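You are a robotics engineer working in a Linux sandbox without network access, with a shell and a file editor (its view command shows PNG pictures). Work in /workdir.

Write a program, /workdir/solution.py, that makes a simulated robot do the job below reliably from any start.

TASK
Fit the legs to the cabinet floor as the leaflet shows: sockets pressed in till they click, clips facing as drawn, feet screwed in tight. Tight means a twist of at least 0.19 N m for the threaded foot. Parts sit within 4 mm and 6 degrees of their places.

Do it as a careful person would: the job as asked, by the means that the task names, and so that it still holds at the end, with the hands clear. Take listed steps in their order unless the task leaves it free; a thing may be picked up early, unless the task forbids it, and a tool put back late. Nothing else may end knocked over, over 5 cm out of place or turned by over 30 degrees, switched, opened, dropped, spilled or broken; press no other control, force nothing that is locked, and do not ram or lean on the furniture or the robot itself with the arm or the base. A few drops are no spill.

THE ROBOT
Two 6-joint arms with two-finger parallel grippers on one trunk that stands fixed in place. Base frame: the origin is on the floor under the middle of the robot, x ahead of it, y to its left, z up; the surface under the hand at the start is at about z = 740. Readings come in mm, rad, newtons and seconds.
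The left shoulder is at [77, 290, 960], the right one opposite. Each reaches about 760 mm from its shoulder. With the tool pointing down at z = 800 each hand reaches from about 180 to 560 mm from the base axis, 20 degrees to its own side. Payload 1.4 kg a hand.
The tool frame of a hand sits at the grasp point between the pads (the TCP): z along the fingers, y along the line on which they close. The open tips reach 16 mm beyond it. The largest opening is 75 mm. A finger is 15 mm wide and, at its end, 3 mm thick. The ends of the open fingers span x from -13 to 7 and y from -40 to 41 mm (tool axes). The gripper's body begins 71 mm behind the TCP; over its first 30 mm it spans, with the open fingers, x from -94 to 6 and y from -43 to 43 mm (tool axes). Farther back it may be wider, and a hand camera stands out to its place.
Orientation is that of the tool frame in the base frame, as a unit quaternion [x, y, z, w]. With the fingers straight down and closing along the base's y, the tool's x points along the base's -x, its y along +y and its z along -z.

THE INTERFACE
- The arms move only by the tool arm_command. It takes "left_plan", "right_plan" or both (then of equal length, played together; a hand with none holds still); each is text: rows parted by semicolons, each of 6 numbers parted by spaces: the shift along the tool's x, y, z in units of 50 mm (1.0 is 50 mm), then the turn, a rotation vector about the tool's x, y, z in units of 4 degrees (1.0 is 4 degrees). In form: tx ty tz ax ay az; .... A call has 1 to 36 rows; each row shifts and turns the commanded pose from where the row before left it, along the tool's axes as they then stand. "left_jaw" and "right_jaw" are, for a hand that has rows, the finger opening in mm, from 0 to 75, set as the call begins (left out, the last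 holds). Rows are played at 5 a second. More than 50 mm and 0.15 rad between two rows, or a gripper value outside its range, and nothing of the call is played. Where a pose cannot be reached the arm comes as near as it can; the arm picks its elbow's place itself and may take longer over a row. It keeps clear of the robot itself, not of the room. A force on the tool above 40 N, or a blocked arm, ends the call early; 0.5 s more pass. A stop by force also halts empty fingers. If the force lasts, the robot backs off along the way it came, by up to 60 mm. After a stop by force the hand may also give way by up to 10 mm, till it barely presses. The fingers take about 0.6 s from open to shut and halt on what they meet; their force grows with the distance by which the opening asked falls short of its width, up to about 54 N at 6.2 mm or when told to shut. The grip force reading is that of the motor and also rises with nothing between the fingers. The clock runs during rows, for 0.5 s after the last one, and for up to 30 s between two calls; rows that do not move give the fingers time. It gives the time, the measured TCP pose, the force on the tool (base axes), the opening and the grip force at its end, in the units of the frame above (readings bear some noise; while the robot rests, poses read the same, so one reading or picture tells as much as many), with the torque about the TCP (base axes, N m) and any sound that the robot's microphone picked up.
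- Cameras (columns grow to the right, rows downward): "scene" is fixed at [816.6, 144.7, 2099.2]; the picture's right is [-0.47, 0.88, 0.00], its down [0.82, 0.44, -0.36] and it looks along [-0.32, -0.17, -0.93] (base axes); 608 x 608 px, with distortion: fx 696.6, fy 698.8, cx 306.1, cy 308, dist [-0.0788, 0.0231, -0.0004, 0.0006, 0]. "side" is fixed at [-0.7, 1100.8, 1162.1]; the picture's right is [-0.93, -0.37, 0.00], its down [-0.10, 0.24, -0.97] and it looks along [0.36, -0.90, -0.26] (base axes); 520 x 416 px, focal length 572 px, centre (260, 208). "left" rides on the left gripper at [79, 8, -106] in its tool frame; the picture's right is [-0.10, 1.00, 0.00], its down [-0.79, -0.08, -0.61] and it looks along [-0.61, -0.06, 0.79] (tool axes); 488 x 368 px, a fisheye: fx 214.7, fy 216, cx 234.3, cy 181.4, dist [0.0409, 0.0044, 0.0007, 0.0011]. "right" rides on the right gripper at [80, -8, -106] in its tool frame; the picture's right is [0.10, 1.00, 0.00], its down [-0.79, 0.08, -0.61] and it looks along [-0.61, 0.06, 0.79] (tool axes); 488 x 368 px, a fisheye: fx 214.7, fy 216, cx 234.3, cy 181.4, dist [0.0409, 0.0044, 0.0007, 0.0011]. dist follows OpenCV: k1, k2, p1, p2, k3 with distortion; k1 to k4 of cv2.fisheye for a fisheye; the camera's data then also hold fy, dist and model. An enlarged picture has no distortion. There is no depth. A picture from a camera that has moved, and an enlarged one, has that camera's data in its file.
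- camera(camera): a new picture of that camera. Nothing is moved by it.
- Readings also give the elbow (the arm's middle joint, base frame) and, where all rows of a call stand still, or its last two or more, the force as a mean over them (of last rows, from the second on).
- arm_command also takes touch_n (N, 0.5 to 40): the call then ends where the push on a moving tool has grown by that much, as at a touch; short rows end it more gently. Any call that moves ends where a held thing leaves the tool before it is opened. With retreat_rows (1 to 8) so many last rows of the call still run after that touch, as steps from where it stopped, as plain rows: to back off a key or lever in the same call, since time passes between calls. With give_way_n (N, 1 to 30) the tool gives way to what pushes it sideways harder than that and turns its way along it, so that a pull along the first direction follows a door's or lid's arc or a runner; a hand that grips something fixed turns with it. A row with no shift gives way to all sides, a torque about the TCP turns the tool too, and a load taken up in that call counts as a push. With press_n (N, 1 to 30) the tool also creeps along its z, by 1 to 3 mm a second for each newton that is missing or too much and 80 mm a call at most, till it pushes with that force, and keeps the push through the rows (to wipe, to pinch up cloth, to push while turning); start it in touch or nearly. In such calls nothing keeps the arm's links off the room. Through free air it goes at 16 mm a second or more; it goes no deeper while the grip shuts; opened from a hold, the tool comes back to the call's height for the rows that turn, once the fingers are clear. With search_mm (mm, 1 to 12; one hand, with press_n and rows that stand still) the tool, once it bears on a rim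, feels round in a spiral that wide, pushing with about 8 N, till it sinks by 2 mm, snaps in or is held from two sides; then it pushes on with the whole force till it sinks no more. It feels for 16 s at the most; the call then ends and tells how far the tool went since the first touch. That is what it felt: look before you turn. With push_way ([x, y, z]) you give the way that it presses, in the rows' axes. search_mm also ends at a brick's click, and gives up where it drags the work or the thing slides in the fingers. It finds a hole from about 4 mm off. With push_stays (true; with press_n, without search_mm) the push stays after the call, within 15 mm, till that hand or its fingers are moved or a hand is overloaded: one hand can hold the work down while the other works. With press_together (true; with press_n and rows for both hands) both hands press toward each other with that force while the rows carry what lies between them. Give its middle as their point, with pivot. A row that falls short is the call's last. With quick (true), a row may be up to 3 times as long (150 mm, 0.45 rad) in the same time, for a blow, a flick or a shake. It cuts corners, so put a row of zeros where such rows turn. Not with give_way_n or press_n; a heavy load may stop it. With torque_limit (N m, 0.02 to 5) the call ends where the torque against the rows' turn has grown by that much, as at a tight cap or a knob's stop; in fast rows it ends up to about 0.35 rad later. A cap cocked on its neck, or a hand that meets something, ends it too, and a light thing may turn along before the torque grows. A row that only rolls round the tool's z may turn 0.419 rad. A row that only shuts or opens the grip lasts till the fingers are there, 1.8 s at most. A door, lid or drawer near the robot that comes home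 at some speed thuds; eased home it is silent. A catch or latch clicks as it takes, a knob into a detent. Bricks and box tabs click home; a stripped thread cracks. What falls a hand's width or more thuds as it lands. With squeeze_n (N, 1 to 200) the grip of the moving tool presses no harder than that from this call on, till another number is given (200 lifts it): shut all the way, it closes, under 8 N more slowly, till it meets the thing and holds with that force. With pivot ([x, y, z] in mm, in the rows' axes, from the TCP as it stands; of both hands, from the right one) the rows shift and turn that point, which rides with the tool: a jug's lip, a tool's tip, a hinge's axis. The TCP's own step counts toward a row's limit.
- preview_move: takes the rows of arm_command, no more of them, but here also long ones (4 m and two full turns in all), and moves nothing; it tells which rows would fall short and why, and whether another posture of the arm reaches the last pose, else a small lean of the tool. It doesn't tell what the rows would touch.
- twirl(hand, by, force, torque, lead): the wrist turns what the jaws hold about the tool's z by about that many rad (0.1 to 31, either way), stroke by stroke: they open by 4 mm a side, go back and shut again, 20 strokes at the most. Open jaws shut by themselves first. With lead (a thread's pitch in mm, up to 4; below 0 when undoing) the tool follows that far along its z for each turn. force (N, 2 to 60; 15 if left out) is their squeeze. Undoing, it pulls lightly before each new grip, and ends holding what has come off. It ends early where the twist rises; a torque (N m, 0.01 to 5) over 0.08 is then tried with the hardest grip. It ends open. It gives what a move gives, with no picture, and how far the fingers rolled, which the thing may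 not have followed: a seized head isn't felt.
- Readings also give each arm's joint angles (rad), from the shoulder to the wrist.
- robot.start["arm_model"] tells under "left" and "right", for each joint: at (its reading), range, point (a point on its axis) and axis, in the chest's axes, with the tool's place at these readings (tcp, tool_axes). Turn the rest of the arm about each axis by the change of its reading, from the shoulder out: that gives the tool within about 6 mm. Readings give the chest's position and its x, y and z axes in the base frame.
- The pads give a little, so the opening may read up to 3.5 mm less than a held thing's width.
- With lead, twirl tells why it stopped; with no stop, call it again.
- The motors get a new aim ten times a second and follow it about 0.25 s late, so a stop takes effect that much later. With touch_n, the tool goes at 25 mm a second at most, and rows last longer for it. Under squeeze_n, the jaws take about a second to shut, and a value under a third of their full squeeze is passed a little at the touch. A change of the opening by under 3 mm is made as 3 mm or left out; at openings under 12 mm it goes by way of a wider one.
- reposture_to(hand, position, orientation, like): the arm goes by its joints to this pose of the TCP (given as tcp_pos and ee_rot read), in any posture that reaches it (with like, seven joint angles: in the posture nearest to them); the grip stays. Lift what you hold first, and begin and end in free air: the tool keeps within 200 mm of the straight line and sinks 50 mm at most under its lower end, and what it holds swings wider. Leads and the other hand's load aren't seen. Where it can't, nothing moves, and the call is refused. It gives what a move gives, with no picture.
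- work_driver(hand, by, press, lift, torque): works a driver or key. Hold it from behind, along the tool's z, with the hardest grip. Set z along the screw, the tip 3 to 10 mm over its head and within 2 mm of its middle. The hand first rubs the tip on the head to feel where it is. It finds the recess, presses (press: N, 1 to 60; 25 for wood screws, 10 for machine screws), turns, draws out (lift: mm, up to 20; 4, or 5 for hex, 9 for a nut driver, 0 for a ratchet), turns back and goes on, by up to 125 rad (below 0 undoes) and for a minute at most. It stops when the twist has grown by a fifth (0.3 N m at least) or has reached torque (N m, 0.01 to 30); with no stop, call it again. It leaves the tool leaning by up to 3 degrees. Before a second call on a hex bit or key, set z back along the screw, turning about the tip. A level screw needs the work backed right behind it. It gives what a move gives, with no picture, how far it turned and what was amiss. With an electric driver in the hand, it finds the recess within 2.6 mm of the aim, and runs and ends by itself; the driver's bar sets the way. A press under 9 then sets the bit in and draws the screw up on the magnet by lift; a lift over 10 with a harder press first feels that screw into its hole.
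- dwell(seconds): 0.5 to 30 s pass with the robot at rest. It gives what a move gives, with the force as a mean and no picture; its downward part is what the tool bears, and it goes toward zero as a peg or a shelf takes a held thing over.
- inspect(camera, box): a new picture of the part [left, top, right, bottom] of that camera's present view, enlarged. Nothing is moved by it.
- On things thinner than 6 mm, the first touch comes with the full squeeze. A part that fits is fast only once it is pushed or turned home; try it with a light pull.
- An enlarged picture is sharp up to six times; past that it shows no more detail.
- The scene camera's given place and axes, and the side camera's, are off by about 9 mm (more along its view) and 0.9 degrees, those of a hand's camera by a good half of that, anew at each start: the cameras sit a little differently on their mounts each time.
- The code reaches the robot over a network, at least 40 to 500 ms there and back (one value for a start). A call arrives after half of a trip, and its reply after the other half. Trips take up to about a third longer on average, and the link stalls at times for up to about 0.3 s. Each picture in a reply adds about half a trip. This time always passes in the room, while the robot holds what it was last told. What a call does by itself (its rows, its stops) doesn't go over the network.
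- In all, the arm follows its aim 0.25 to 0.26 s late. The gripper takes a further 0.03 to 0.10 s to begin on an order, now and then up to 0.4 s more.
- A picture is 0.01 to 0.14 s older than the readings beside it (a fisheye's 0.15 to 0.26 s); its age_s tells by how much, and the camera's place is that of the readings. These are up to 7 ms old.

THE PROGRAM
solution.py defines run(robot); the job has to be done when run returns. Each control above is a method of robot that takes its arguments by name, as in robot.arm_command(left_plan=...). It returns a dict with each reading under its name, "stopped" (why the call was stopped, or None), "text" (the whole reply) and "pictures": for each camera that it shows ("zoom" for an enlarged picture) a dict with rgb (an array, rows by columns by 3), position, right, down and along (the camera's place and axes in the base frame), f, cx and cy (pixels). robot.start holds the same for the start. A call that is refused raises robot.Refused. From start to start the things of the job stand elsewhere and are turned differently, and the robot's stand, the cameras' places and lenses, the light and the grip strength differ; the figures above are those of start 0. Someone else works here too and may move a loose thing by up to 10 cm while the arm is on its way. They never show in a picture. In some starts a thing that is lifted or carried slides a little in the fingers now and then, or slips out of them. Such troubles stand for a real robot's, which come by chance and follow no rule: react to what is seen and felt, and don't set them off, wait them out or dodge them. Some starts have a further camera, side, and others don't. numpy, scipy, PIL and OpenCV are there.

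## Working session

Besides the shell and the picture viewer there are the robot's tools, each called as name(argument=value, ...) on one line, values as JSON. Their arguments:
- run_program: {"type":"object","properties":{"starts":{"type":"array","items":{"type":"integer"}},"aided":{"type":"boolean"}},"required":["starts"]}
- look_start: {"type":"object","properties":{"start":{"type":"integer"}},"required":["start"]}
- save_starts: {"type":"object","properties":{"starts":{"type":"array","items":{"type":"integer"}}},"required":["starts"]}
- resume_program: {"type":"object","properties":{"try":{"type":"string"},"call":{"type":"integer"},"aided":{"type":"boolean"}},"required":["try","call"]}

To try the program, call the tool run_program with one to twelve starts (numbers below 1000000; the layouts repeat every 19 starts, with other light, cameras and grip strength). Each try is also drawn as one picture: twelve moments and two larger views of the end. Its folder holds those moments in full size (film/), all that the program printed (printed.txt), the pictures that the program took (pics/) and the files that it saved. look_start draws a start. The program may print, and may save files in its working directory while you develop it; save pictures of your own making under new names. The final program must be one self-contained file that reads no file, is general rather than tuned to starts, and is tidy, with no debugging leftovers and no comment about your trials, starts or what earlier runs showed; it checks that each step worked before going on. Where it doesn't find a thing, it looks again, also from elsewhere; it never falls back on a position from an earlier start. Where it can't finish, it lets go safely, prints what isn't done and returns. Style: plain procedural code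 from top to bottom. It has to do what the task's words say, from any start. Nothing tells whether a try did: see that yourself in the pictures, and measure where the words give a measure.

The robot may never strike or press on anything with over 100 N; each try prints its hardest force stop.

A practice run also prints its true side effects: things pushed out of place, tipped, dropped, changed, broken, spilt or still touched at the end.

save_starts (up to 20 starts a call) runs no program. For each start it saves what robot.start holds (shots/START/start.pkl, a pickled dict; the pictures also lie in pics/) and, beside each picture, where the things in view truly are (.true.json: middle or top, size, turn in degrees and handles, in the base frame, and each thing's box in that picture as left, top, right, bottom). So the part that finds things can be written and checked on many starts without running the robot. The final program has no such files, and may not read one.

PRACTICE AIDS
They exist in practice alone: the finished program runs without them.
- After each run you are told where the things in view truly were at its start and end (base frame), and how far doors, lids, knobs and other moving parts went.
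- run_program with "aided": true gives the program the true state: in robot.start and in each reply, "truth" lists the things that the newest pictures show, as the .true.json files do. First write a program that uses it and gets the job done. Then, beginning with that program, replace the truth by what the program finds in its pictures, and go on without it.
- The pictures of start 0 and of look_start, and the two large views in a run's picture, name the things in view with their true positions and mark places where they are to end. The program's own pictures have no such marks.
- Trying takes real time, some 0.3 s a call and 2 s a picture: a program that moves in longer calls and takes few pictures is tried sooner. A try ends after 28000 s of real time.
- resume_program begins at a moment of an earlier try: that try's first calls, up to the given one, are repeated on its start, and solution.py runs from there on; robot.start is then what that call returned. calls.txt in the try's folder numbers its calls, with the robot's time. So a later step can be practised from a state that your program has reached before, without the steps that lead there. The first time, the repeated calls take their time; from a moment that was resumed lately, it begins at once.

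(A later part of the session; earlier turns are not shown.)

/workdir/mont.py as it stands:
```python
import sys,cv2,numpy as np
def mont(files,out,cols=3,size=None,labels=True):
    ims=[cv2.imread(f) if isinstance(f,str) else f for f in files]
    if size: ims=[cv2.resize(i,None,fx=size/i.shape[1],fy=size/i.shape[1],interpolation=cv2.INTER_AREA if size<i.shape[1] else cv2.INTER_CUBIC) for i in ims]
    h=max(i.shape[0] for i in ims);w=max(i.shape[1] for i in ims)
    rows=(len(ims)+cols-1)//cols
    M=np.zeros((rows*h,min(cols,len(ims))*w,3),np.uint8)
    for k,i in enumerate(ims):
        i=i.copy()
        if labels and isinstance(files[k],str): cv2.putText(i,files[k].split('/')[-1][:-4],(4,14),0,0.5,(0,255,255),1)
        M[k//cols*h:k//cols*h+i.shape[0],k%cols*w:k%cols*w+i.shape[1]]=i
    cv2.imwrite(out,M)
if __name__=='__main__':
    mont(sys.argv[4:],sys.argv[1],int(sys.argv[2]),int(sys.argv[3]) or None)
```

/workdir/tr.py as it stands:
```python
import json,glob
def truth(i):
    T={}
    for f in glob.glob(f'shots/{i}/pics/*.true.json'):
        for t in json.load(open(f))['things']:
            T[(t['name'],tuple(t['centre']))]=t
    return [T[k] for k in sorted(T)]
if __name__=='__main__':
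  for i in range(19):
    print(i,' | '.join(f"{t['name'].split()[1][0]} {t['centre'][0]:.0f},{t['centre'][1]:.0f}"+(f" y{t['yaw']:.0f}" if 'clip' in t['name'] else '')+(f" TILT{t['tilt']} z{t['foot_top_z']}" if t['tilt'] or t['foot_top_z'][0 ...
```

```bash
cd /workdir && python3 -c "
from tr import *
for i in (23,25,28):
    for a,b in zip(truth(i),truth(i-19)):
        if a['centre']!=b['centre']: print(i,a,b)
"
cat > solution.py <<'E'
import numpy as np, pickle, time
from scipy.spatial.transform import Rotation as Rot
LOG=[]
def call(robot,name,**k):
    t=time.time()
    r=getattr(robot,name)(**k)
    LOG.append((name,k,r))
    print(len(LOG),name,'real %.1f'%(time.time()-t),'clock',r.get('clock'),list(r.get('pictures',{})),r.get('stopped'))
    return r
def pose(r,h):
    return np.array(r[h+'_tcp_pos'],float),Rot.from_quat(r[h+'_ee_rot'])
def rows(p0,R0,p1,R1,step=30,ang=0.12):
    rv=(R0.inv()*R1).as_rotvec()
    n=int(max(1,np.ceil(np.linalg.norm(p1-p0)/step),np.ceil(np.linalg.norm(rv)/ang)))
    out=[]
    for i in range(n):
        R=R0*Rot.from_rotvec(rv*i/n)
        out.append(np.r_[R.inv().apply((p1-p0)/n)/50,np.degrees(rv/n)/4])
    return out
def txt(rs): return '; '.join(' '.join('%.5f'%v for v in r) for r in rs)
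def down(yaw): return Rot.from_euler('z',yaw,degrees=True)*Rot.from_quat([0,1,0,0])
def run(robot):
    s=robot.start
    cmd={h:pose(s,h) for h in('left','right')}
    def go(h,p,R,**k):
        p=np.array(p,float)
        r=call(robot,'arm_command',**{h+'_plan':txt(rows(*cmd[h],p,R)+[np.zeros(6)]*2)},**k)
        cmd[h]=(p,R)
        q,Q=pose(r,h)
        print('  cmd',p,'err',(q-p).round(1),np.degrees((Q*R.inv()).as_rotvec()).round(2),r[h+'_wrist_force'],r[h+'_torque'],r[h+'_gripper_width'])
        return r
    r=go('right',[250,-330,900],down(0))
    print(r['text'])
    for p,y in [([300,60,900],0),([300,60,830],0),([300,60,830],60),([300,60,830],-60),([400,60,830],0),([230,60,830],0),([300,-50,900],-30),([300,60,900],0),([301,60,900],0),([303,60,900],0),([306,60,900],0),([303,60,900],0),([300,60,900],0)]:
        go('left',p,down(y))
        r=call(robot,'camera',camera='left')
    print(r['text'])
    for j in (75,50,30,0):
        go('left',[300,-50,800],down(0),left_jaw=j)
        call(robot,'dwell',seconds=0.5)
        call(robot,'camera',camera='left')
        r=call(robot,'inspect',camera='left',box=[134,106,334,256])
        print(r['text'])
    r=call(robot,'inspect',camera='left',box=[194,151,274,211])
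    r=call(robot,'inspect',camera='left',box=[34,31,434,331])
    r=call(robot,'inspect',camera='left',box=[300,30,380,90])
    call(robot,'camera',camera='side')
    call(robot,'camera',camera='scene')
    pickle.dump((s,LOG),open('log.pkl','wb'))
E
```

```text
23 {'name': 'kickboard clip', 'centre': [338.0, 428.0, 759.0], 'size': [44.0, 46.0, 14.0], 'yaw': 160.0, 'tilt': 0, 'foot_top_z': [752.0, 766.0], 'box': [328, 76, 370, 113]} {'name': 'kickboard clip', 'centre': [339.0, 428.0, 759.0], 'size': [44.0, 46.0, 14.0], 'yaw': 160.0, 'tilt': 0, 'foot_top_z': [752.0, 766.0], 'box': [184, 172, 196, 194]}
23 {'name': 'threaded foot', 'centre': [552.0, 444.0, 760.0], 'size': [56.0, 56.0, 44.0], 'yaw': -69.0, 'tilt': 60, 'foot_top_z': [715.0, 804.0], 'box': [332, 179, 350, 202]} {'name': 'threaded foot', 'centre': [553.0, 444.0, 760.0], 'size': [56.0, 56.0, 44.0], 'yaw': -69.0, 'tilt': 60, 'foot_top_z': [715.0, 804.0], 'box': [201, 238, 223, 258]}
25 {'name': 'kickboard clip', 'centre': [399.0, 263.0, 759.0], 'size': [44.0, 46.0, 14.0], 'yaw': -13.0, 'tilt': 0, 'foot_top_z': [752.0, 766.0], 'box': [303, 125, 339, 155]} {'name': 'kickboard clip', 'centre': [399.0, 262.0, 759.0], 'size': [44.0, 46.0, 14.0], 'yaw': -13.0, 'tilt': 0, 'foot_top_z': [752.0, 766.0], 'box': [278, 137, 313, 165]}
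28 {'name': 'kickboard clip', 'centre': [325.0, 378.0, 759.0], 'size': [44.0, 46.0, 14.0], 'yaw': 83.0, 'tilt': 0, 'foot_top_z': [752.0, 766.0], 'box': [174, 123, 199, 150]} {'name': 'kickboard clip', 'centre': [325.0, 377.0, 759.0], 'size': [44.0, 46.0, 14.0], 'yaw': 83.0, 'tilt': 0, 'foot_top_z': [752.0, 766.0], 'box': [313, 61, 353, 99]}
```

run_program(starts=[14], aided=true)

```text
start 14: the program ran to its end; ended at 52 s after 48 calls; force stops 0; side effects: none; picture: runs/005_start14/film.png
truly, at the start (base frame, mm): leg tube middle [392.0, 312.0, 804.0], turned -91.0 degrees; leg tube middle [378.0, -367.0, 804.0], turned -90.0 degrees; leg tube middle [444.0, 157.0, 804.0], turned -90.0 degrees; leg tube middle [444.0, -367.0, 804.0], turned -90.0 degrees; kickboard clip middle [202.0, 256.0, 759.0], turned -96.0 degrees; kickboard clip middle [207.0, -463.0, 759.0], turned -30.0 degrees; kickboard clip middle [250.0, 320.0, 759.0], turned 175.0 degrees; kickboard clip middle [285.0, -466.0, 759.0], turned -84.0 degrees; leg socket middle [215.0, 167.0, 772.0], turned -90.0 degrees; threaded foot middle [374.0, 206.0, 774.0], turned -91.0 degrees; leg socket middle [215.0, -377.0, 772.0], turned -90.0 degrees; threaded foot middle [372.0, -450.0, 774.0], turned -90.0 degrees; leg socket middle [278.0, 244.0, 772.0], turned 80.0 degrees; threaded foot middle [455.0, 240.0, 774.0], turned -90.0 degrees; leg socket middle [300.0, -377.0, 772.0], turned -90.0 degrees; threaded foot middle [455.0, -450.0, 774.0], turned -90.0 degrees
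truly, at the end (base frame, mm): leg tube middle [392.0, 312.0, 804.0], turned -91.0 degrees; leg tube middle [378.0, -367.0, 804.0], turned -90.0 degrees; leg tube middle [444.0, 157.0, 804.0], turned -90.0 degrees; leg tube middle [444.0, -367.0, 804.0], turned -90.0 degrees; kickboard clip middle [202.0, 256.0, 759.0], turned -96.0 degrees; kickboard clip middle [207.0, -463.0, 759.0], turned -30.0 degrees; kickboard clip middle [250.0, 320.0, 759.0], turned 175.0 degrees; kickboard clip middle [285.0, -466.0, 759.0], turned -84.0 degrees; leg socket middle [215.0, 167.0, 772.0], turned -90.0 degrees; threaded foot middle [374.0, 206.0, 774.0], turned -91.0 degrees; leg socket middle [215.0, -377.0, 772.0], turned -90.0 degrees; threaded foot middle [372.0, -450.0, 774.0], turned -90.0 degrees; leg socket middle [278.0, 244.0, 772.0], turned 80.0 degrees; threaded foot middle [455.0, 240.0, 774.0], turned -90.0 degrees; leg socket middle [300.0, -377.0, 772.0], turned -90.0 degrees; threaded foot middle [455.0, -450.0, 774.0], turned -90.0 degrees
k None ['left'] None
18 arm_command real 0.9 clock 28.0 [] None
  cmd [301.  60. 900.] err [-1.9 -1.5 -5.2] [ 0.69  1.15 -0.69] [2.2, -3.5, 0.3] [0.01, 0.05, -0.01] 74.9
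19 camera real 0.6 clock None ['left'] None
20 arm_command real 0.9 clock 29.7 [] None
  cmd [303.  60. 900.] err [-3.6 -1.2 -5.3] [ 0.69  1.15 -0.57] [2.9, -2.2, 0.2] [0.01, 0.02, -0.01] 74.9
21 camera real 0.6 clock None ['left'] None
22 arm_command real 0.9 clock 31.4 [] None
  cmd [306.  60. 900.] err [-5.3 -0.1 -5.5] [ 0.8   1.26 -0.46] [-2.6, 0.7, -1.5] [-0.03, 0.01, -0.01] 74.9
23 camera real 0.8 clock None ['left'] None
24 arm_command real 1.0 clock 33.3 [] None
  cmd [303.  60. 900.] err [-2.3 -0.2 -5.3] [ 0.69  1.15 -0.34] [1.4, -2.3, 0.1] [-0.01, 0.0, -0.05] 74.9
25 camera real 0.6 clock None ['left'] None
26 arm_command real 1.0 clock 35.1 [] None
  cmd [300.  60. 900.] err [ 0.2 -0.6 -5.2] [ 0.69  1.15 -0.46] [5.3, -3.7, 0.8] [0.0, 0.02, -0.04] 74.9
27 camera real 0.6 clock None ['left'] None
taken
28 arm_command real 1.5 clock 37.6 [] None
  cmd [300. -50. 800.] err [-1.2  2.1  5.6] [-0.23  0.23 -0.34] [-4.5, 5.9, 0.1] [0.04, 0.03, -0.05] 74.9
29 dwell real 1.1 clock 38.8 [] None
30 camera real 0.6 clock None ['left'] None
31 inspect real 0.7 clock None ['zoom'] None
2.20 times; it has an f, cx and cy of its own
32 arm_command real 1.1 clock 41.2 [] None
  cmd [300. -50. 800.] err [-1.   1.7  5.7] [-0.34  0.23 -0.34] [-2.4, 4.3, 0.4] [0.01, 0.03, -0.07] 49.9
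33 dwell real 0.9 clock 42.5 [] None
34 camera real 0.6 clock None ['left'] None
35 inspect real 0.7 clock None ['zoom'] None
2.20 times; it has an f, cx and cy of its own
36 arm_command real 0.9 clock 44.8 [] None
  cmd [300. -50. 800.] err [-1.   1.5  5.7] [-0.23  0.23 -0.23] [-4.5, 5.7, 1.0] [0.01, 0.02, -0.09] 29.9
37 dwell real 0.7 clock 46.0 [] None
38 camera real 0.6 clock None ['left'] None
39 inspect real 0.6 clock None ['zoom'] None
2.20 times; it has an f, cx and cy of its own
40 arm_command real 1.4 clock 48.5 [] None
  cmd [300. -50. 800.] err [-0.5  0.8  5.8] [-0.34  0.11 -0.23] [-1.9, 4.1, 1.1] [0.03, 0.02, -0.06] 0.0
41 dwell real 1.1 clock 49.7 [] None
42 camera real 0.6 clock None ['left'] None
43 inspect real 0.6 clock None ['zoom'] None
2.20 times; it has an f, cx and cy of its own
44 inspect real 0.6 clock None ['zoom'] None
45 inspect real 0.6 clock None ['zoom'] None
46 inspect real 0.6 clock None ['zoom'] None
47 camera real 0.5 clock None ['side'] None
48 camera real 0.8 clock None ['scene'] None
```

```bash
cd /workdir; head -48 runs/005_start14/printed.txt; ls runs/005_start14 runs/005_start14/pics | grep -v json | tr '\n' ' '; cd runs/005_start14/pics; python3 /workdir/mont.py /workdir/v/m.png 4 0 $(ls *.png | grep -v ^000 | sed -n '1,7p;14,15p;18,25p')
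```

```text
1 arm_command real 1.4 clock 2.1 [] None
  cmd [ 250. -330.  900.] err [-0.2 -2.4  1. ] [-0.11  1.03  0.11] [3.8, -1.4, 2.0] [-0.01, 0.07, 0.05] 74.9
clock: 2.1
left_tcp_pos: [338.7, 204.9, 970.7]
left_ee_rot: [0.002, 1.0, 0.002, 0.002]
left_wrist_force: [-0.7, 0.6, -0.4]
left_mean force: [0.02, 0.17, 0.17]
left_torque: [-0.01, -0.02, 0.0]
left_gripper_width: 74.9
left_grip_force: 0.1
left_joint angles: [0.29, 0.243, 0.0, 1.587, 1.309, 1.576, 0.284]
left_elbow: [140.1, 276.0, 1215.9]
right_tcp_pos: [249.8, -332.4, 901.0]
right_ee_rot: [-0.001, 1.0, -0.001, -0.009]
right_wrist_force: [3.8, -1.4, 2.0]
right_mean force: [3.51, -1.59, 0.9]
right_torque: [-0.01, 0.07, 0.05]
right_gripper_width: 74.9
right_grip_force: 0.0
right_joint angles: [-0.136, -0.07, 0.0, 2.215, 1.012, 1.574, -0.138]
right_elbow: [62.0, -300.1, 1223.1]
right joints allow a turn about the tool's z of: [2.269, -2.094]
chest position: [0.0, 0.0, 959.9]
chest axes: [[1.0, 0.0, 0.0], [0.0, 1.0, 0.0], [0.0, 0.0, 1.0]]
2 arm_command real 1.4 clock 4.4 [] None
  cmd [300.  60. 900.] err [-4.5  5.6  3.6] [ 0.34  0.57 -0.57] [-4.3, 3.7, -2.5] [0.03, 0.05, -0.07] 74.9
3 camera real 0.6 clock None ['left'] None
4 arm_command real 1.2 clock 6.6 [] None
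  cmd [300.  60. 830.] err [ 4.7 -1.8  9.2] [-0.8  -0.69 -0.34] [0.1, 0.2, 1.7] [-0.01, 0.04, -0.04] 74.9
5 camera real 0.8 clock None ['left'] None
6 arm_command real 1.9 clock 9.9 [] None
  cmd [300.  60. 830.] err [-2.2 -1.7 -4.4] [ 0.75  1.23 -1.18] [3.2, -3.5, -1.1] [0.05, 0.07, -0.06] 74.9
7 camera real 0.8 clock None ['left'] None
8 arm_command real 3.2 clock 15.0 [] None
  cmd [300.  60. 830.] err [0.1 1.2 2.7] [-0.68 -0.27  1.18] [-1.3, 1.3, 0.4] [-0.03, -0.01, 0.08] 74.9
9 camera real 0.9 clock None ['left'] None
10 arm_command real 2.0 clock 18.5 [] None
  cmd [400.  60. 830.] err [-1.7 -0.7  5.5] [-0.46 -0.69 -0.92] [-7.1, 4.0, 0.0] [-0.03, -0.01, -0.06] 74.9
11 camera real 0.6 clock None ['left'] None
12 arm_command real 1.6 clock 21.2 [] None
  cmd [230.  60. 830.] err [ 0.   2.3 -2.7] [ 0.46  0.92 -0.34] [4.2, -3.0, -0.5] [0.03, 0.05, -0.04] 74.9
13 camera real 0.8 clock None ['left'] None
14 arm_command real 1.4 clock 23.7 [] None
  cmd [300. -50. 900.] err [-0.1  0.7  5.4] [-0.89 -0.24  1.18] [-5.7, 7.4, -1.9] [-0.06, -0.02, 0.06] 74.9
15 camera real 0.6 clock None ['left'] None
16 arm_command real 1.3 clock 26.3 [] None
  cmd [300.  60. 900.] err [-0.7 -1.9 -5.1] [ 0.8   1.15 -0.8 ] [4.0, -4.3, -0.2] [0.03, 0.06, -0.07] 74.9
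17 camera real 0.8 clock None ['left'] None
runs/005_start14: calls.txt film film.png log.pkl pics printed.txt solution.py  runs/005_start14/pics: 000_left.png 000_right.png 000_scene.png 000_side.png 003_left.png 006_left.png 008_left.png 011_left.png 013_left.png 016_left.png 018_left.png 021_left.png 023_left.png 025_left.png 028_left.png 030_left.png 032_left.png 036_left.png 037_zoom.png 040_left.png 042_zoom.png 045_left.png 046_zoom.png 050_left.png 051_zoom.png 052_zoom.png 053_zoom.png 054_zoom.png 055_side.png 056_scene.png 
```

View /workdir/v/m.png

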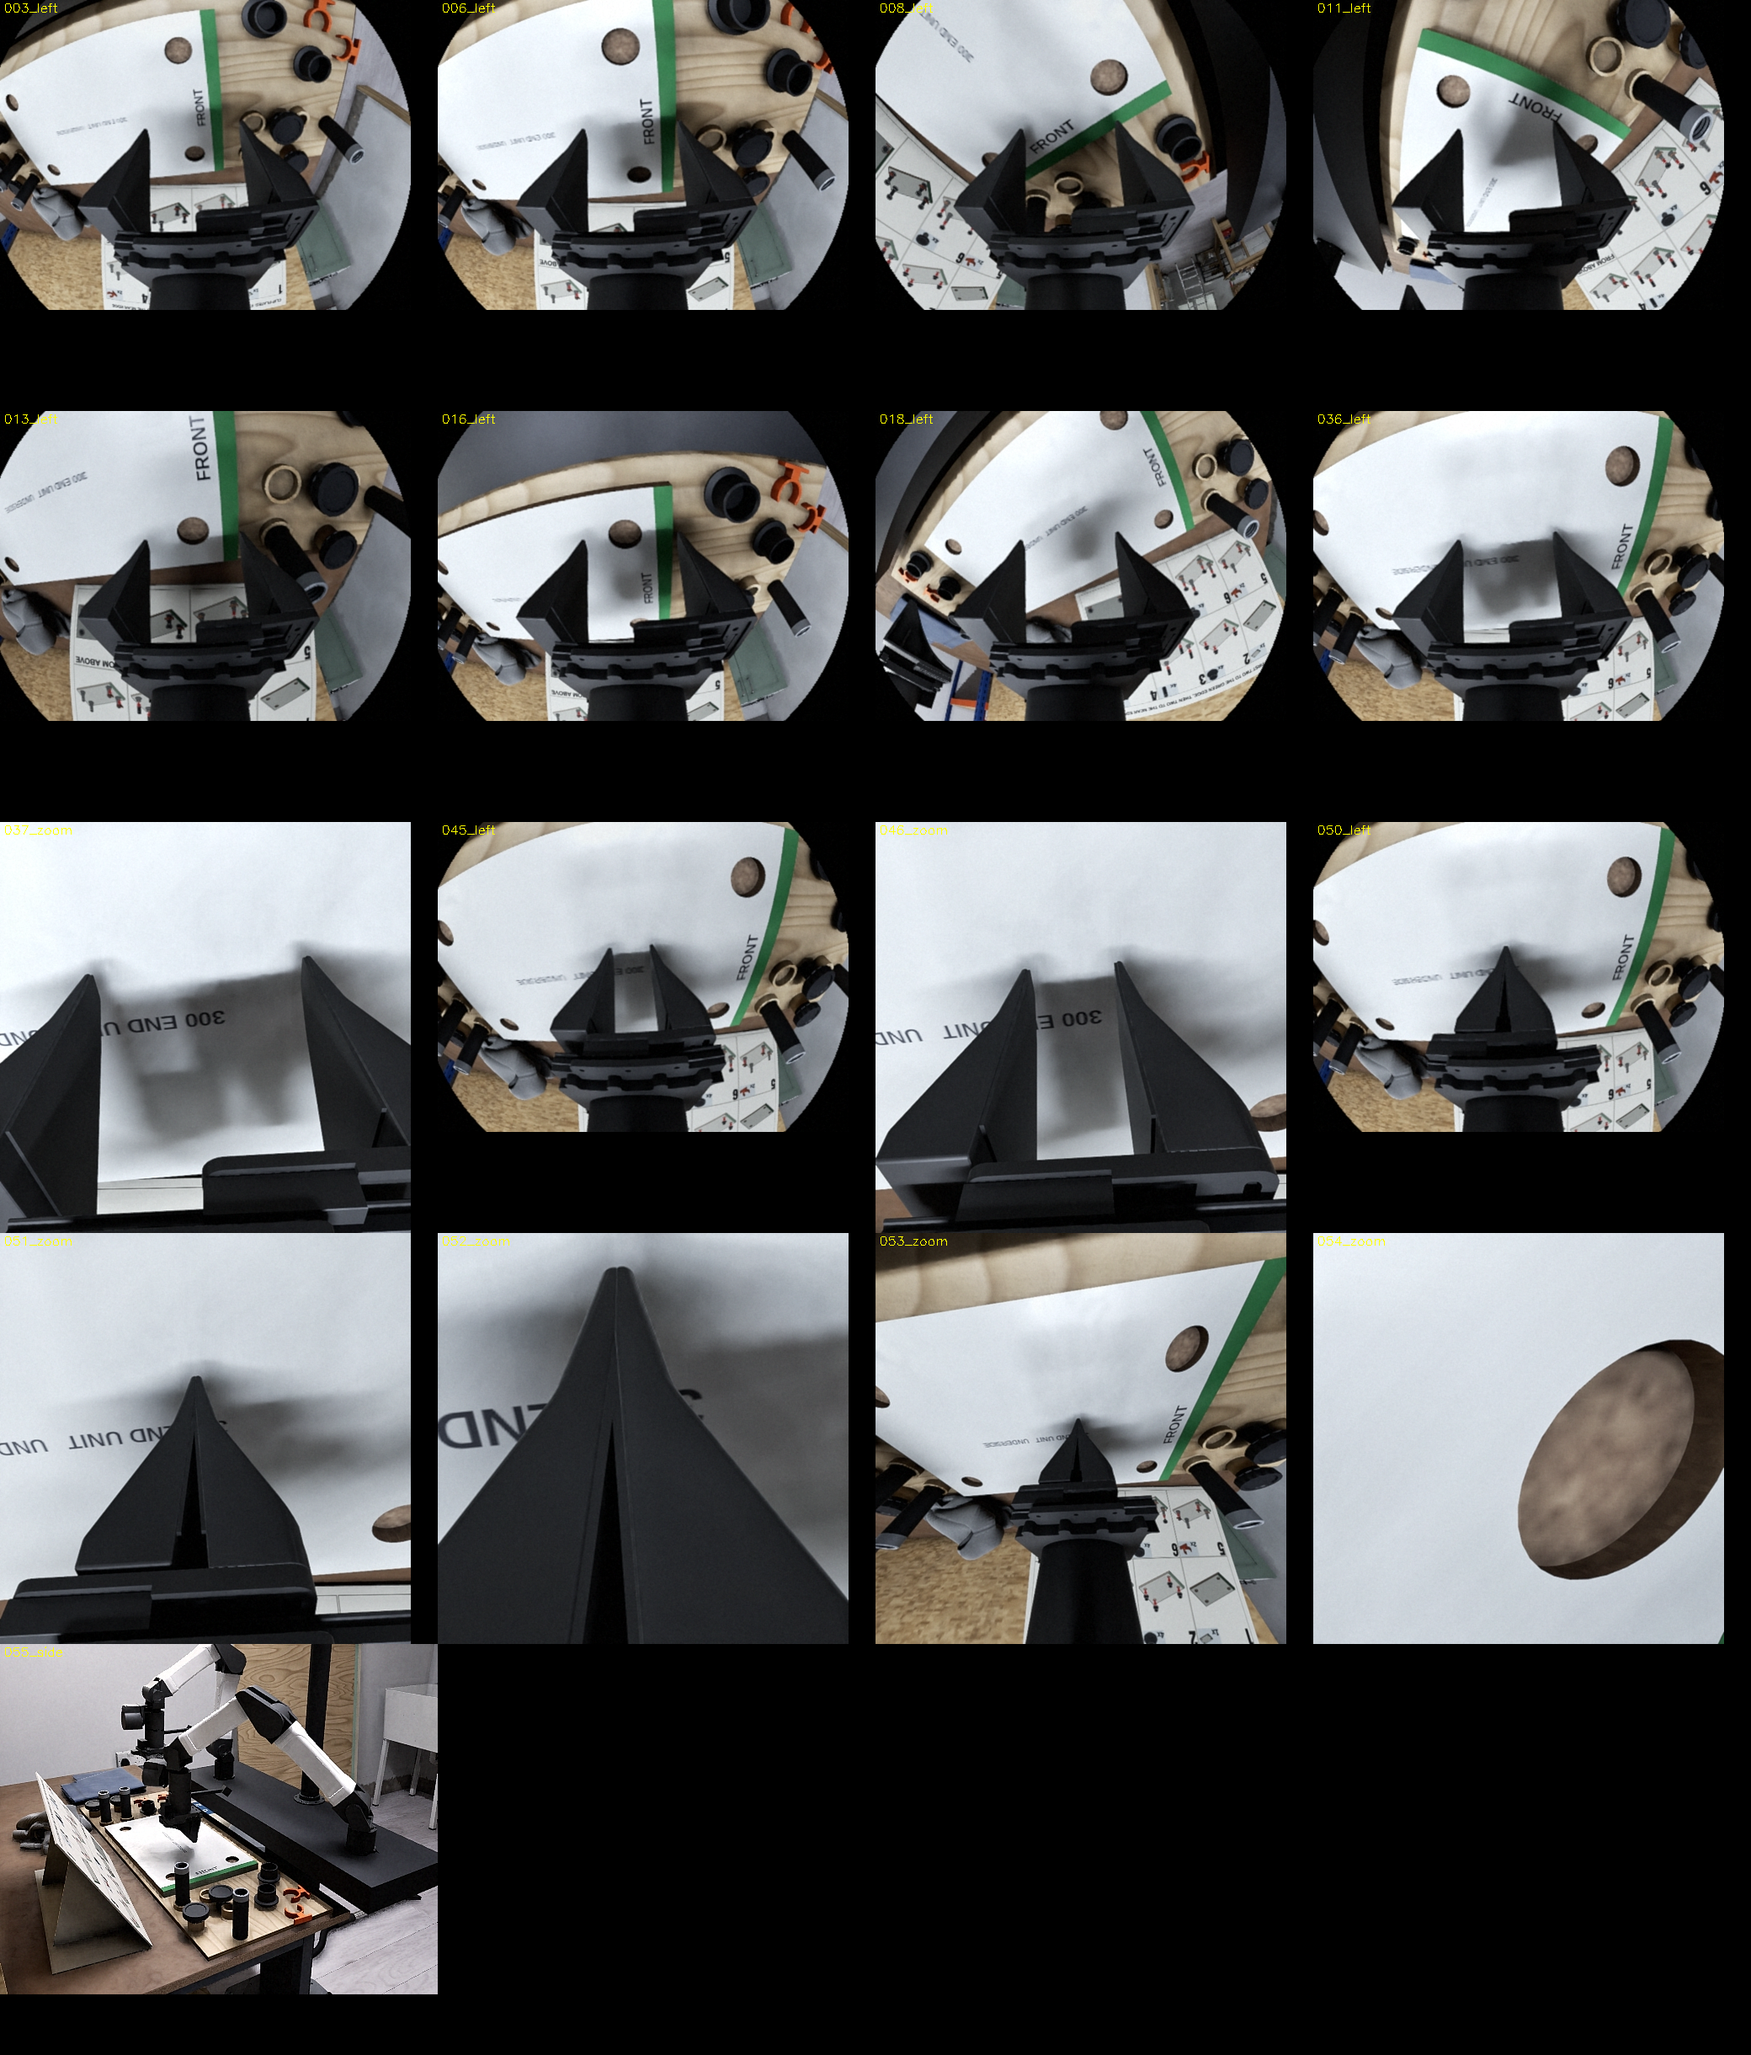

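```bash
mkdir -p /workdir/src && cd /workdir && cat > src/a_kin.py <<'E'
import cv2
import numpy as np
from scipy.spatial.transform import Rotation as Rot

def frame(R=np.eye(3), p=(0, 0, 0)):
    T = np.eye(4)
    T[:3, :3] = R
    T[:3, 3] = p
    return T

def turn(v):
    return cv2.Rodrigues(np.asarray(v, float))[0]

def turn_of(R):
    return Rot.from_matrix(R).as_rotvec()

def read_chain(start, hand):
    m = start["arm_model"][hand]
    used = [i for i, a in enumerate(m["axis"]) if np.linalg.norm(a) > 0.5]
    origin = np.round(np.array(start["chest position"], float))
    axis = np.array(m["axis"], float)[used]
    tool = Rot.from_matrix(np.array(m["tool_axes"], float).T).as_matrix()
    return {"used": used, "at": np.array(m["at"])[used], "range": np.array(m["range"])[used],
            "point": np.array(m["point"])[used] + origin, "axis": axis / np.linalg.norm(axis, axis=1)[:, None],
            "tool": frame(tool, np.array(m["tcp"]) + origin)}

def forward(chain, q):
    T = np.eye(4)
    axes, points = [], []
    for a, p, d in zip(chain["axis"], chain["point"], q - chain["at"]):
        axes.append(T[:3, :3] @ a)
        points.append(T[:3, :3] @ p + T[:3, 3])
        R = turn(a * d)
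        T = T @ frame(R, p - R @ p)
    T = T @ chain["tool"]
    axes, points = np.array(axes), np.array(points)
    return T, np.vstack([np.cross(axes, T[:3, 3] - points).T, axes.T])

def inverse(chain, goal, q):
    q = np.array(q, float)
    for _ in range(40):
        T, J = forward(chain, q)
        e = np.r_[goal[:3, 3] - T[:3, 3], 300 * turn_of(goal[:3, :3] @ T[:3, :3].T)]
        if np.linalg.norm(e) < 1e-3:
            break
        J[3:] *= 300
        d = np.linalg.solve(J.T @ J + 4 * np.eye(6), J.T @ e)
        q = np.clip(q + d * min(1, 0.4 / np.abs(d).max()), *chain["range"].T)
    return q, np.linalg.norm(e)
E
cat > an1.py <<'E'
exec(open('src/a_kin.py').read())
import pickle
np.set_printoptions(suppress=True,precision=2,linewidth=200)
s,L=pickle.load(open('runs/005_start14/log.pkl','rb'))
h='left';ch=read_chain(s,h)
def rp(r): return frame(Rot.from_quat(r[h+'_ee_rot']).as_matrix(),r[h+'_tcp_pos'])
C=rp(s);qc=ch['at'];ql=qc
for n,k,r in L:
    if n=='arm_command' and 'left_plan' in k:
        for row in k['left_plan'].split(';'):
            v=np.array(row.split(),float);C=C@frame(turn(np.radians(v[3:]*4)),v[:3]*50)
    if n in('arm_command','dwell'):
        q=np.array(r[h+'_joint angles'])[ch['used']]
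        qc,_=inverse(ch,C,q)
        print(n[:5],forward(ch,q)[0][:3,3]-r[h+'_tcp_pos'],'dq',(qc-ql).round(2),'cmd-q mrad',((qc-q)*1000).round(0));ql=qc
print([ (k,{a:b for a,b in r['pictures']['zoom'].items() if a in('f','cx','cy')},r['pictures']['zoom']['rgb'].shape) for n,k,r in L if n=='inspect'][-4:])
print(L[2][2].keys())
E
python3 an1.py
```

```text
arm_c [-0.09  0.04  0.27] dq [ 0.  0.  0. -0.  0. -0.] cmd-q mrad [ 0.  0.  1. -1. -0.  0.]
arm_c [ 0.13  0.45 -0.15] dq [ 0.41  0.17  0.05 -0.22 -0.    0.42] cmd-q mrad [  6.  18. -13. -17.   4.  16.]
arm_c [-0.15  0.26 -0.35] dq [ 0.    0.1   0.15 -0.25  0.    0.  ] cmd-q mrad [  6.  15.  18. -16.   4.  13.]
arm_c [0.43 0.28 0.21] dq [-0.05 -0.13  0.21 -0.07  0.    1.  ] cmd-q mrad [ -4. -29.  23. -18.   4.  16.]
arm_c [ 0.2   0.31 -0.19] dq [ 0.16  0.17 -0.26  0.09 -0.   -1.94] cmd-q mrad [  7.  16. -12.   7.   4. -14.]
arm_c [0.33 0.06 0.05] dq [-0.26  0.26 -0.45  0.18  0.    0.79] cmd-q mrad [ -3.  24. -18.   8.   2.  11.]
arm_c [ 0.04 -0.09  0.01] dq [ 0.28 -0.46  0.75 -0.29  0.    0.28] cmd-q mrad [  7. -16.   7.  -8.   5.  12.]
arm_c [ 0.54  0.52 -0.44] dq [ 0.09  0.47 -1.04  0.58 -0.   -0.44] cmd-q mrad [  6.  26. -25.  14.   5. -16.]
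arm_c [-0.02 -0.28 -0.11] dq [-0.23 -0.4   0.64 -0.24  0.    0.3 ] cmd-q mrad [ -5. -32.  22. -14.   4.   9.]
arm_c [-0.22 -0.33  0.05] dq [-0.  0. -0.  0. -0. -0.] cmd-q mrad [ -7. -27.  14. -10.   4.   7.]
arm_c [-0.04 -0.15  0.15] dq [-0.    0.01 -0.01  0.   -0.   -0.  ] cmd-q mrad [ -8. -21.   5.  -8.   4.   3.]
arm_c [-0.14 -0.05  0.35] dq [-0.01  0.01 -0.01  0.   -0.   -0.01] cmd-q mrad [ -9. -12.  -7.  -4.   4.  -2.]
arm_c [-0.14  0.05  0.15] dq [ 0.01 -0.01  0.01 -0.    0.    0.01] cmd-q mrad [ -3. -21.   5.  -8.   4.   3.]
arm_c [-0.25 -0.01  0.49] dq [ 0.01 -0.01  0.01 -0.    0.    0.01] cmd-q mrad [ -0. -27.  17. -12.   4.   7.]
arm_c [-0.09  0.1   0.15] dq [ 0.19  0.43 -0.28 -0.14  0.    0.19] cmd-q mrad [  2.  17.  -8. -10.   5.   9.]
dwell [-0.19  0.26  0.15] dq [-0.  0. -0.  0.  0. -0.] cmd-q mrad [  2.  17.  -8. -10.   5.   8.]
arm_c [ 0.18 -0.64  0.48] dq [-0. -0.  0. -0.  0.  0.] cmd-q mrad [ 2. 17. -6. -8.  7.  8.]
dwell [-0.02 -0.42  0.08] dq [ 0.  0. -0.  0. -0. -0.] cmd-q mrad [ 2. 16. -6. -8.  7.  8.]
arm_c [0.03 0.18 0.06] dq [ 0.  0. -0.  0. -0. -0.] cmd-q mrad [  2.  16.  -6. -10.   5.   6.]
dwell [-0.07  0.28  0.06] dq [0. 0. 0. 0. 0. 0.] cmd-q mrad [  2.  16.  -6. -10.   5.   6.]
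arm_c [ 0.09 -0.34  0.13] dq [-0. -0.  0. -0.  0. -0.] cmd-q mrad [ 2. 16. -5. -6.  7.  6.]
dwell [ 0.09 -0.34  0.13] dq [0. 0. 0. 0. 0. 0.] cmd-q mrad [ 2. 16. -5. -6.  7.  6.]
[({'camera': 'left', 'box': [134, 106, 334, 256]}, {'f': 471.6, 'cx': 244.6, 'cy': 244.9}, (488, 488, 3)), ({'camera': 'left', 'box': [194, 151, 274, 211]}, {'f': 1290.5, 'cx': 245.6, 'cy': 246.4}, (488, 488, 3)), ({'camera': 'left', 'box': [34, 31, 434, 331]}, {'f': 155.9, 'cx': 244.5, 'cy': 244.5}, (488, 488, 3)), ({'camera': 'left', 'box': [300, 30, 380, 90]}, {'f': 793.7, 'cx': -264.1, 'cy': 814.9}, (488, 488, 3))]
dict_keys(['stopped', 'text', 'taken', 'truth', 'pictures'])
```

```bash
cd /workdir && cat > src/b_cam.py <<'E'

def view_of(picture):
    R = np.array([picture["right"], picture["down"], picture["along"]], float).T
    f = float(picture["f"])
    return {"rgb": np.asarray(picture["rgb"]), "T": frame(Rot.from_matrix(R).as_matrix(), picture["position"]),
            "f": np.array([f, picture.get("fy") or f], float), "c": np.array([picture["cx"], picture["cy"]], float) - 0.5,
            "model": picture.get("model"), "dist": picture.get("dist")}

def to_pixels(view, P):
    """Points in the camera's own axes -> pixels."""
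    x, y, z = P[..., 0], P[..., 1], P[..., 2]
    if view["model"] == "fisheye":
        k = view["dist"]
        r = np.hypot(x, y) + 1e-9
        t = np.arctan2(r, z)
        t2 = t * t
        s = t * (1 + t2 * (k[0] + t2 * (k[1] + t2 * (k[2] + t2 * k[3])))) / r
        x, y = x * s, y * s
    else:
        z = np.maximum(z, 1.0)
        x, y = x / z, y / z
        if view["dist"] is not None:
            k1, k2, p1, p2, k3 = view["dist"]
            r2 = np.minimum(x * x + y * y, 2.0)
            s = 1 + r2 * (k1 + r2 * (k2 + r2 * k3))
            x, y = x * s + 2 * p1 * x * y + p2 * (r2 + 2 * x * x), y * s + p1 * (r2 + 2 * y * y) + 2 * p2 * x * y
    return np.stack([x, y], -1) * view["f"] + view["c"]

def project(view, P):
    return to_pixels(view, (np.asarray(P, float) - view["T"][:3, 3]) @ view["T"][:3, :3])

def rays(view, uv):
    """Pixels -> unit directions in the base frame."""
    xy = (np.asarray(uv, float) - view["c"]) / view["f"]
    if view["model"] == "fisheye":
        k = view["dist"]
        r = np.linalg.norm(xy, axis=-1, keepdims=True) + 1e-9
        t = r.copy()
        for _ in range(12):
            t2 = t * t
            t = r / (1 + t2 * (k[0] + t2 * (k[1] + t2 * (k[2] + t2 * k[3]))))
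        d = np.concatenate([xy / r * np.sin(t), np.cos(t)], -1)
    else:
        d = np.concatenate([xy, np.ones_like(xy[..., :1])], -1)
        for _ in range(8 if view["dist"] is not None else 0):
            d[..., :2] += (uv - to_pixels(view, d)) / view["f"]
        d /= np.linalg.norm(d, axis=-1, keepdims=True)
    return d @ view["T"][:3, :3].T

def on_level(view, uv, z):
    d, o = rays(view, uv), view["T"][:3, 3]
    return o + d * ((z - o[2]) / np.minimum(d[..., 2:], -1e-3))

def sample(image, uv):
    uv = np.asarray(uv, np.float32)
    return cv2.remap(image, uv[..., 0], uv[..., 1], cv2.INTER_LINEAR, borderMode=cv2.BORDER_REPLICATE)
E
cat > an2.py <<'E'
exec(open('src/a_kin.py').read());exec(open('src/b_cam.py').read())
import pickle,json
from tr import *
from scipy.optimize import least_squares
np.set_printoptions(suppress=True,precision=2,linewidth=200)
# offsets of layouts relative to start 14
OFF={0:(100,0),1:(0,0),2:(50,-50),3:(0,0),4:(50,150),5:(50,-50),6:(100,0),7:(150,50),8:(0,0),9:(100,50),10:(50,0),11:(100,150),12:(150,50),13:(150,0),14:(0,0),15:(0,50),16:(150,150),17:(50,50),18:(0,100)}
acc={}
for i in range(38):
    s=pickle.load(open(f'shots/{i}/start.pkl','rb'));v=view_of(s['pictures']['scene'])
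    T=[t for t in json.load(open(f'shots/{i}/pics/000_scene.true.json'))['things'] if t['tilt']==0 and 'tube' in t['name'] or 'socket' in t['name']]
    P=np.array([t['centre'] for t in T]);U=np.array([[(t['box'][0]+t['box'][2])/2,(t['box'][1]+t['box'][3])/2] for t in T])-0.5
    T0=v['T'].copy()
    def res(x):
        v['T']=T0@frame(turn(x[3:]),x[:3]);return np.r_[(project(v,P)-U).ravel()/0.5,x[:3]/7,x[3:]/0.01]
    o=least_squares(res,np.zeros(6),loss='soft_l1',x_scale=[1,1,1,.001,.001,.001]);e=res(o.x)
    if i<6:print(i,o.x[:3],np.degrees(o.x[3:]),np.median(np.abs(e))*0.5)
    ox,oy=OFF[i%19]
    for z in(752,768):
        X,Y=np.meshgrid(np.arange(680,100,-1.)+ox,np.arange(400,-600,-1.)+oy,indexing='ij')
        acc.setdefault(z,[]).append(sample(v['rgb'],project(v,np.stack([X,Y,X*0+z],-1))))
m=np.median(acc[768],0).astype(np.uint8);m2=np.median(acc[752],0).astype(np.uint8)
cv2.imwrite('v/m.png',np.vstack([m[150:],m2[150:]])[...,::-1])
E
python3 an2.py
```

```text
0 [-16.46   5.47  16.71] [ 0.45 -0.19  0.01] 0.4061802836122297
1 [-8.69 11.5   0.55] [-0.11 -0.3  -0.47] 0.5203862844296054
2 [-5.25  5.52 -1.73] [-0.3   0.11 -0.33] 0.2893288006353881
3 [ 0.04 -9.66 -0.98] [0.36 0.62 0.87] 0.40555641208473503
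4 [ 0.98 -3.6  -0.78] [ 0.47 -0.2   0.44] 0.395877801576782
5 [ 3.19  0.72 -5.51] [ 0.58 -0.86 -0.35] 0.5907571994401479Traceback (most recent call last):
  File "/workdir/an2.py", line 12, in <module>
    P=np.array([t['centre'] for t in T]);U=np.array([[(t['box'][0]+t['box'][2])/2,(t['box'][1]+t['box'][3])/2] for t in T])-0.5
                                                       ~^^^^^^^
KeyError: 'box'
```

View /workdir/v/m.png

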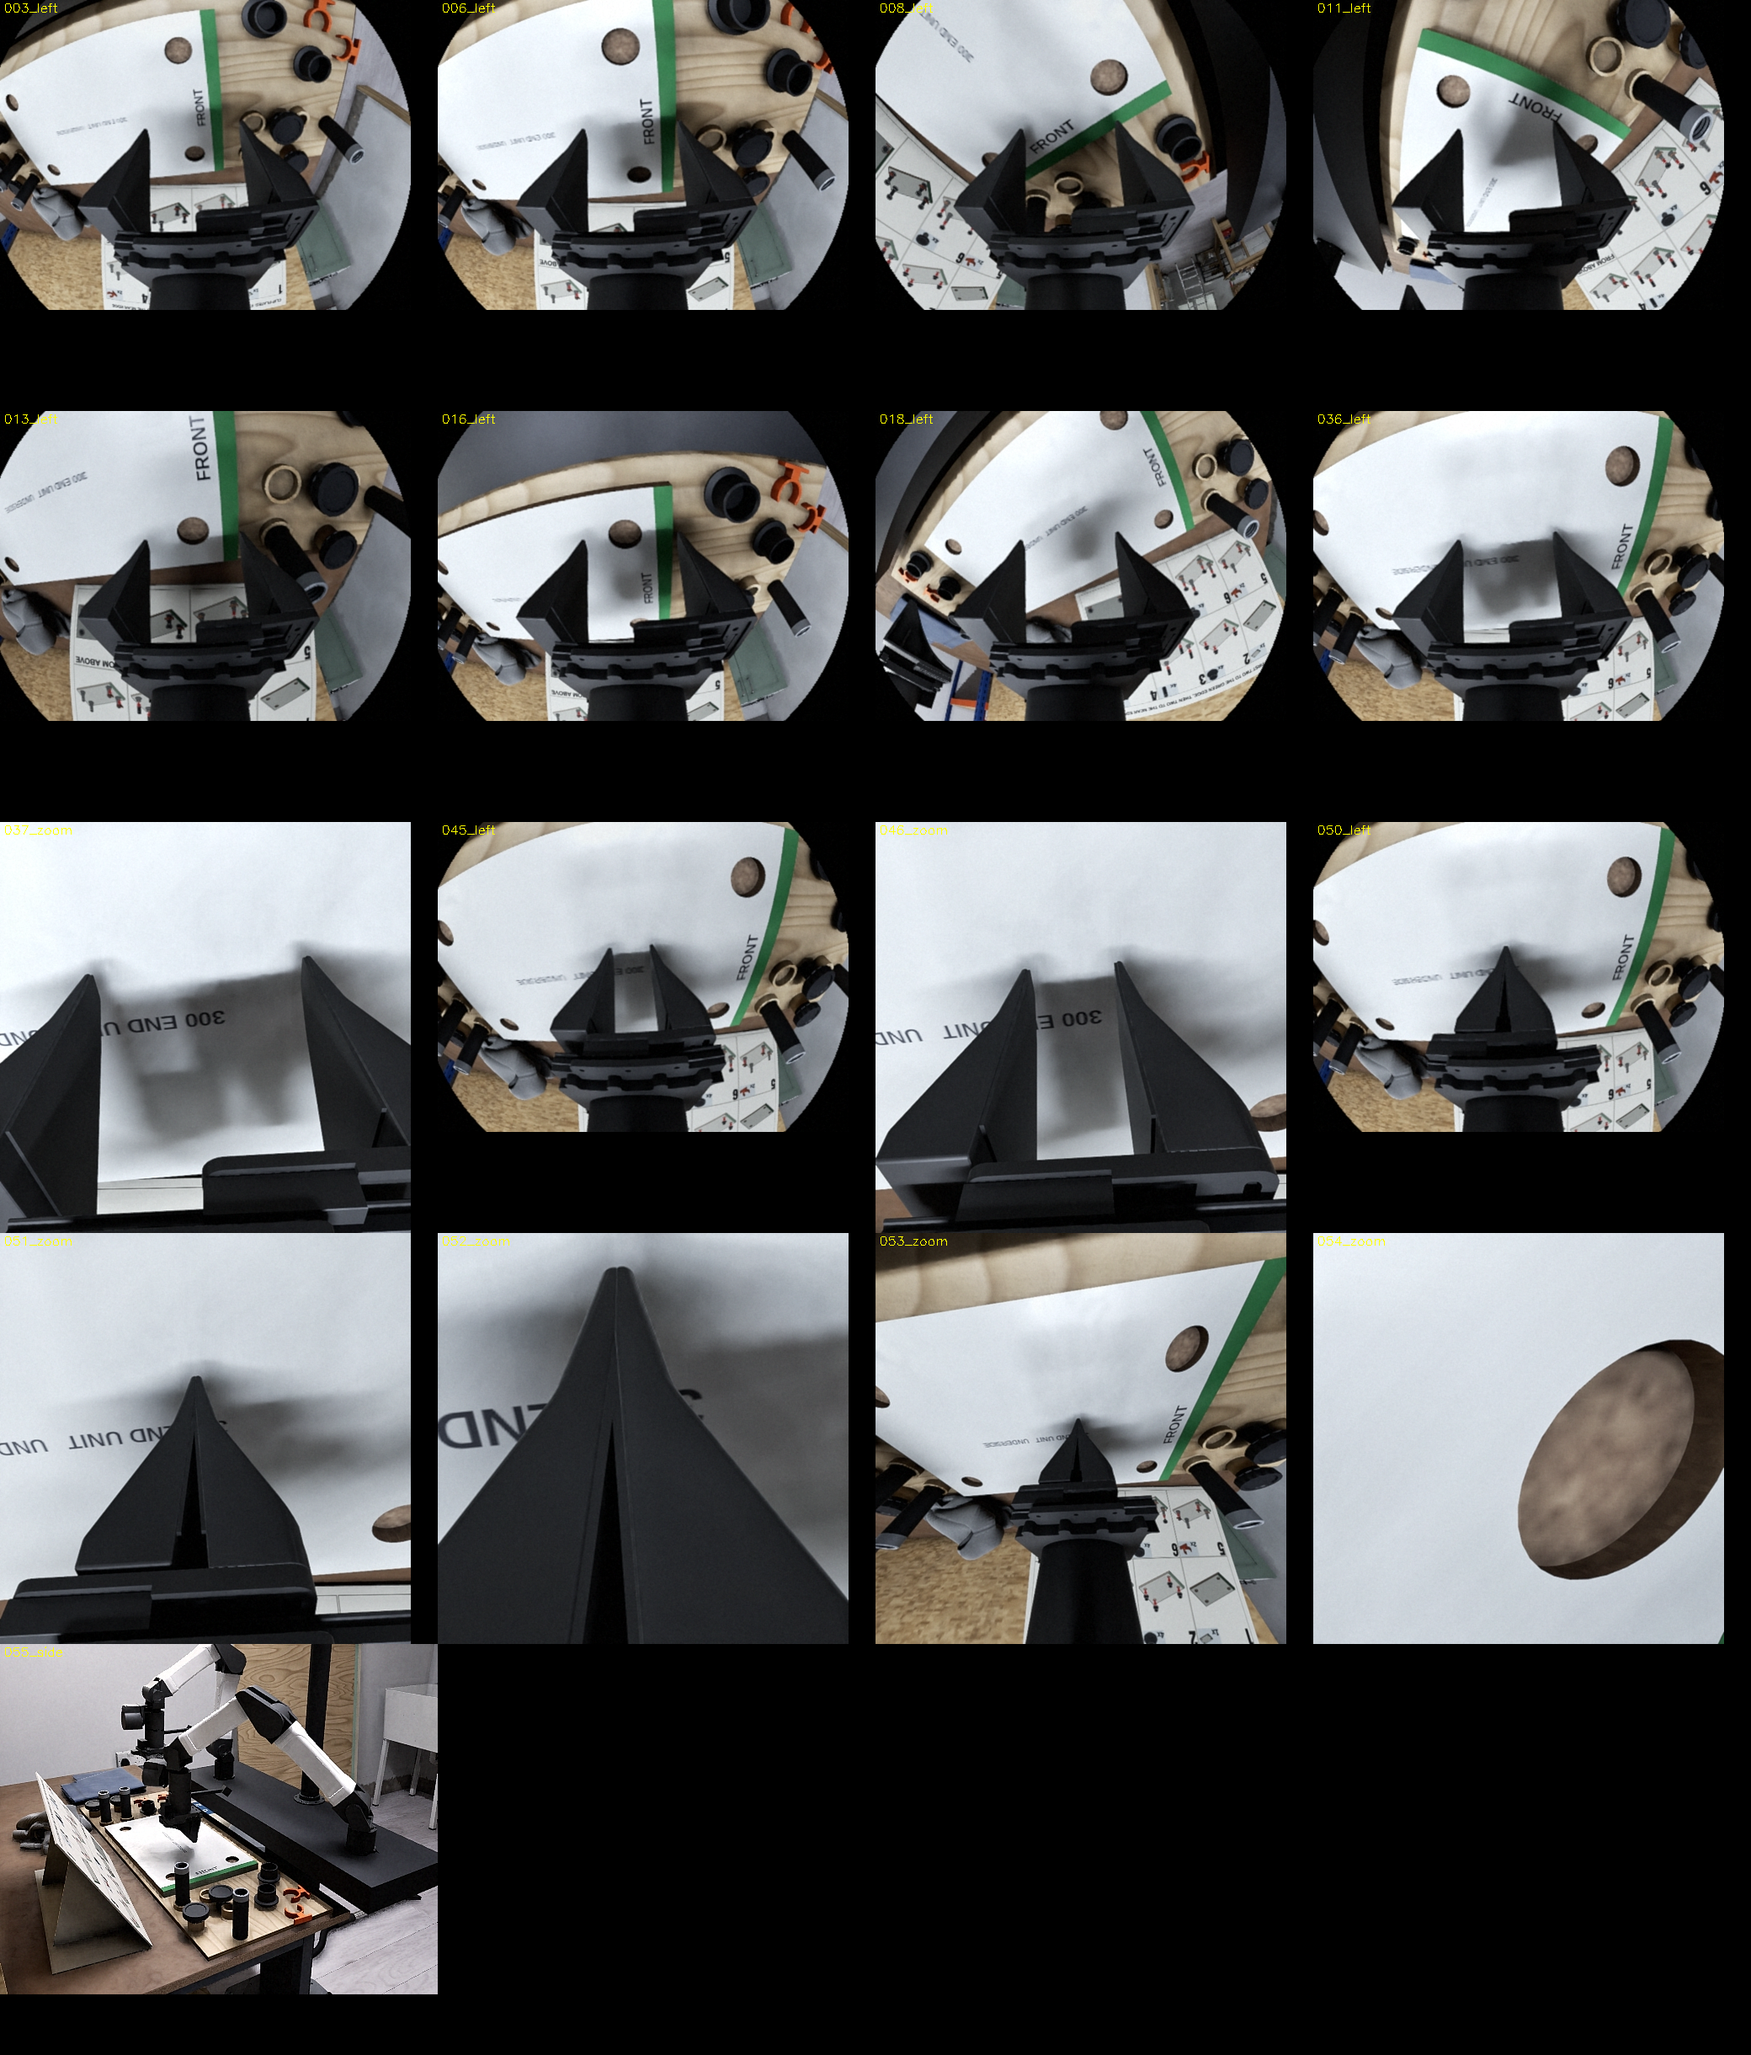

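```bash
cd /workdir && rm v/m.png && sed -i "s/if t\['tilt'\]==0 and 'tube' in t\['name'\] or 'socket' in t\['name'\]\]/if 'box' in t and t['tilt']==0 and ('tube' in t['name'] or 'socket' in t['name'])]/" an2.py && python3 an2.py >/dev/null
```

```text
(no output)
```

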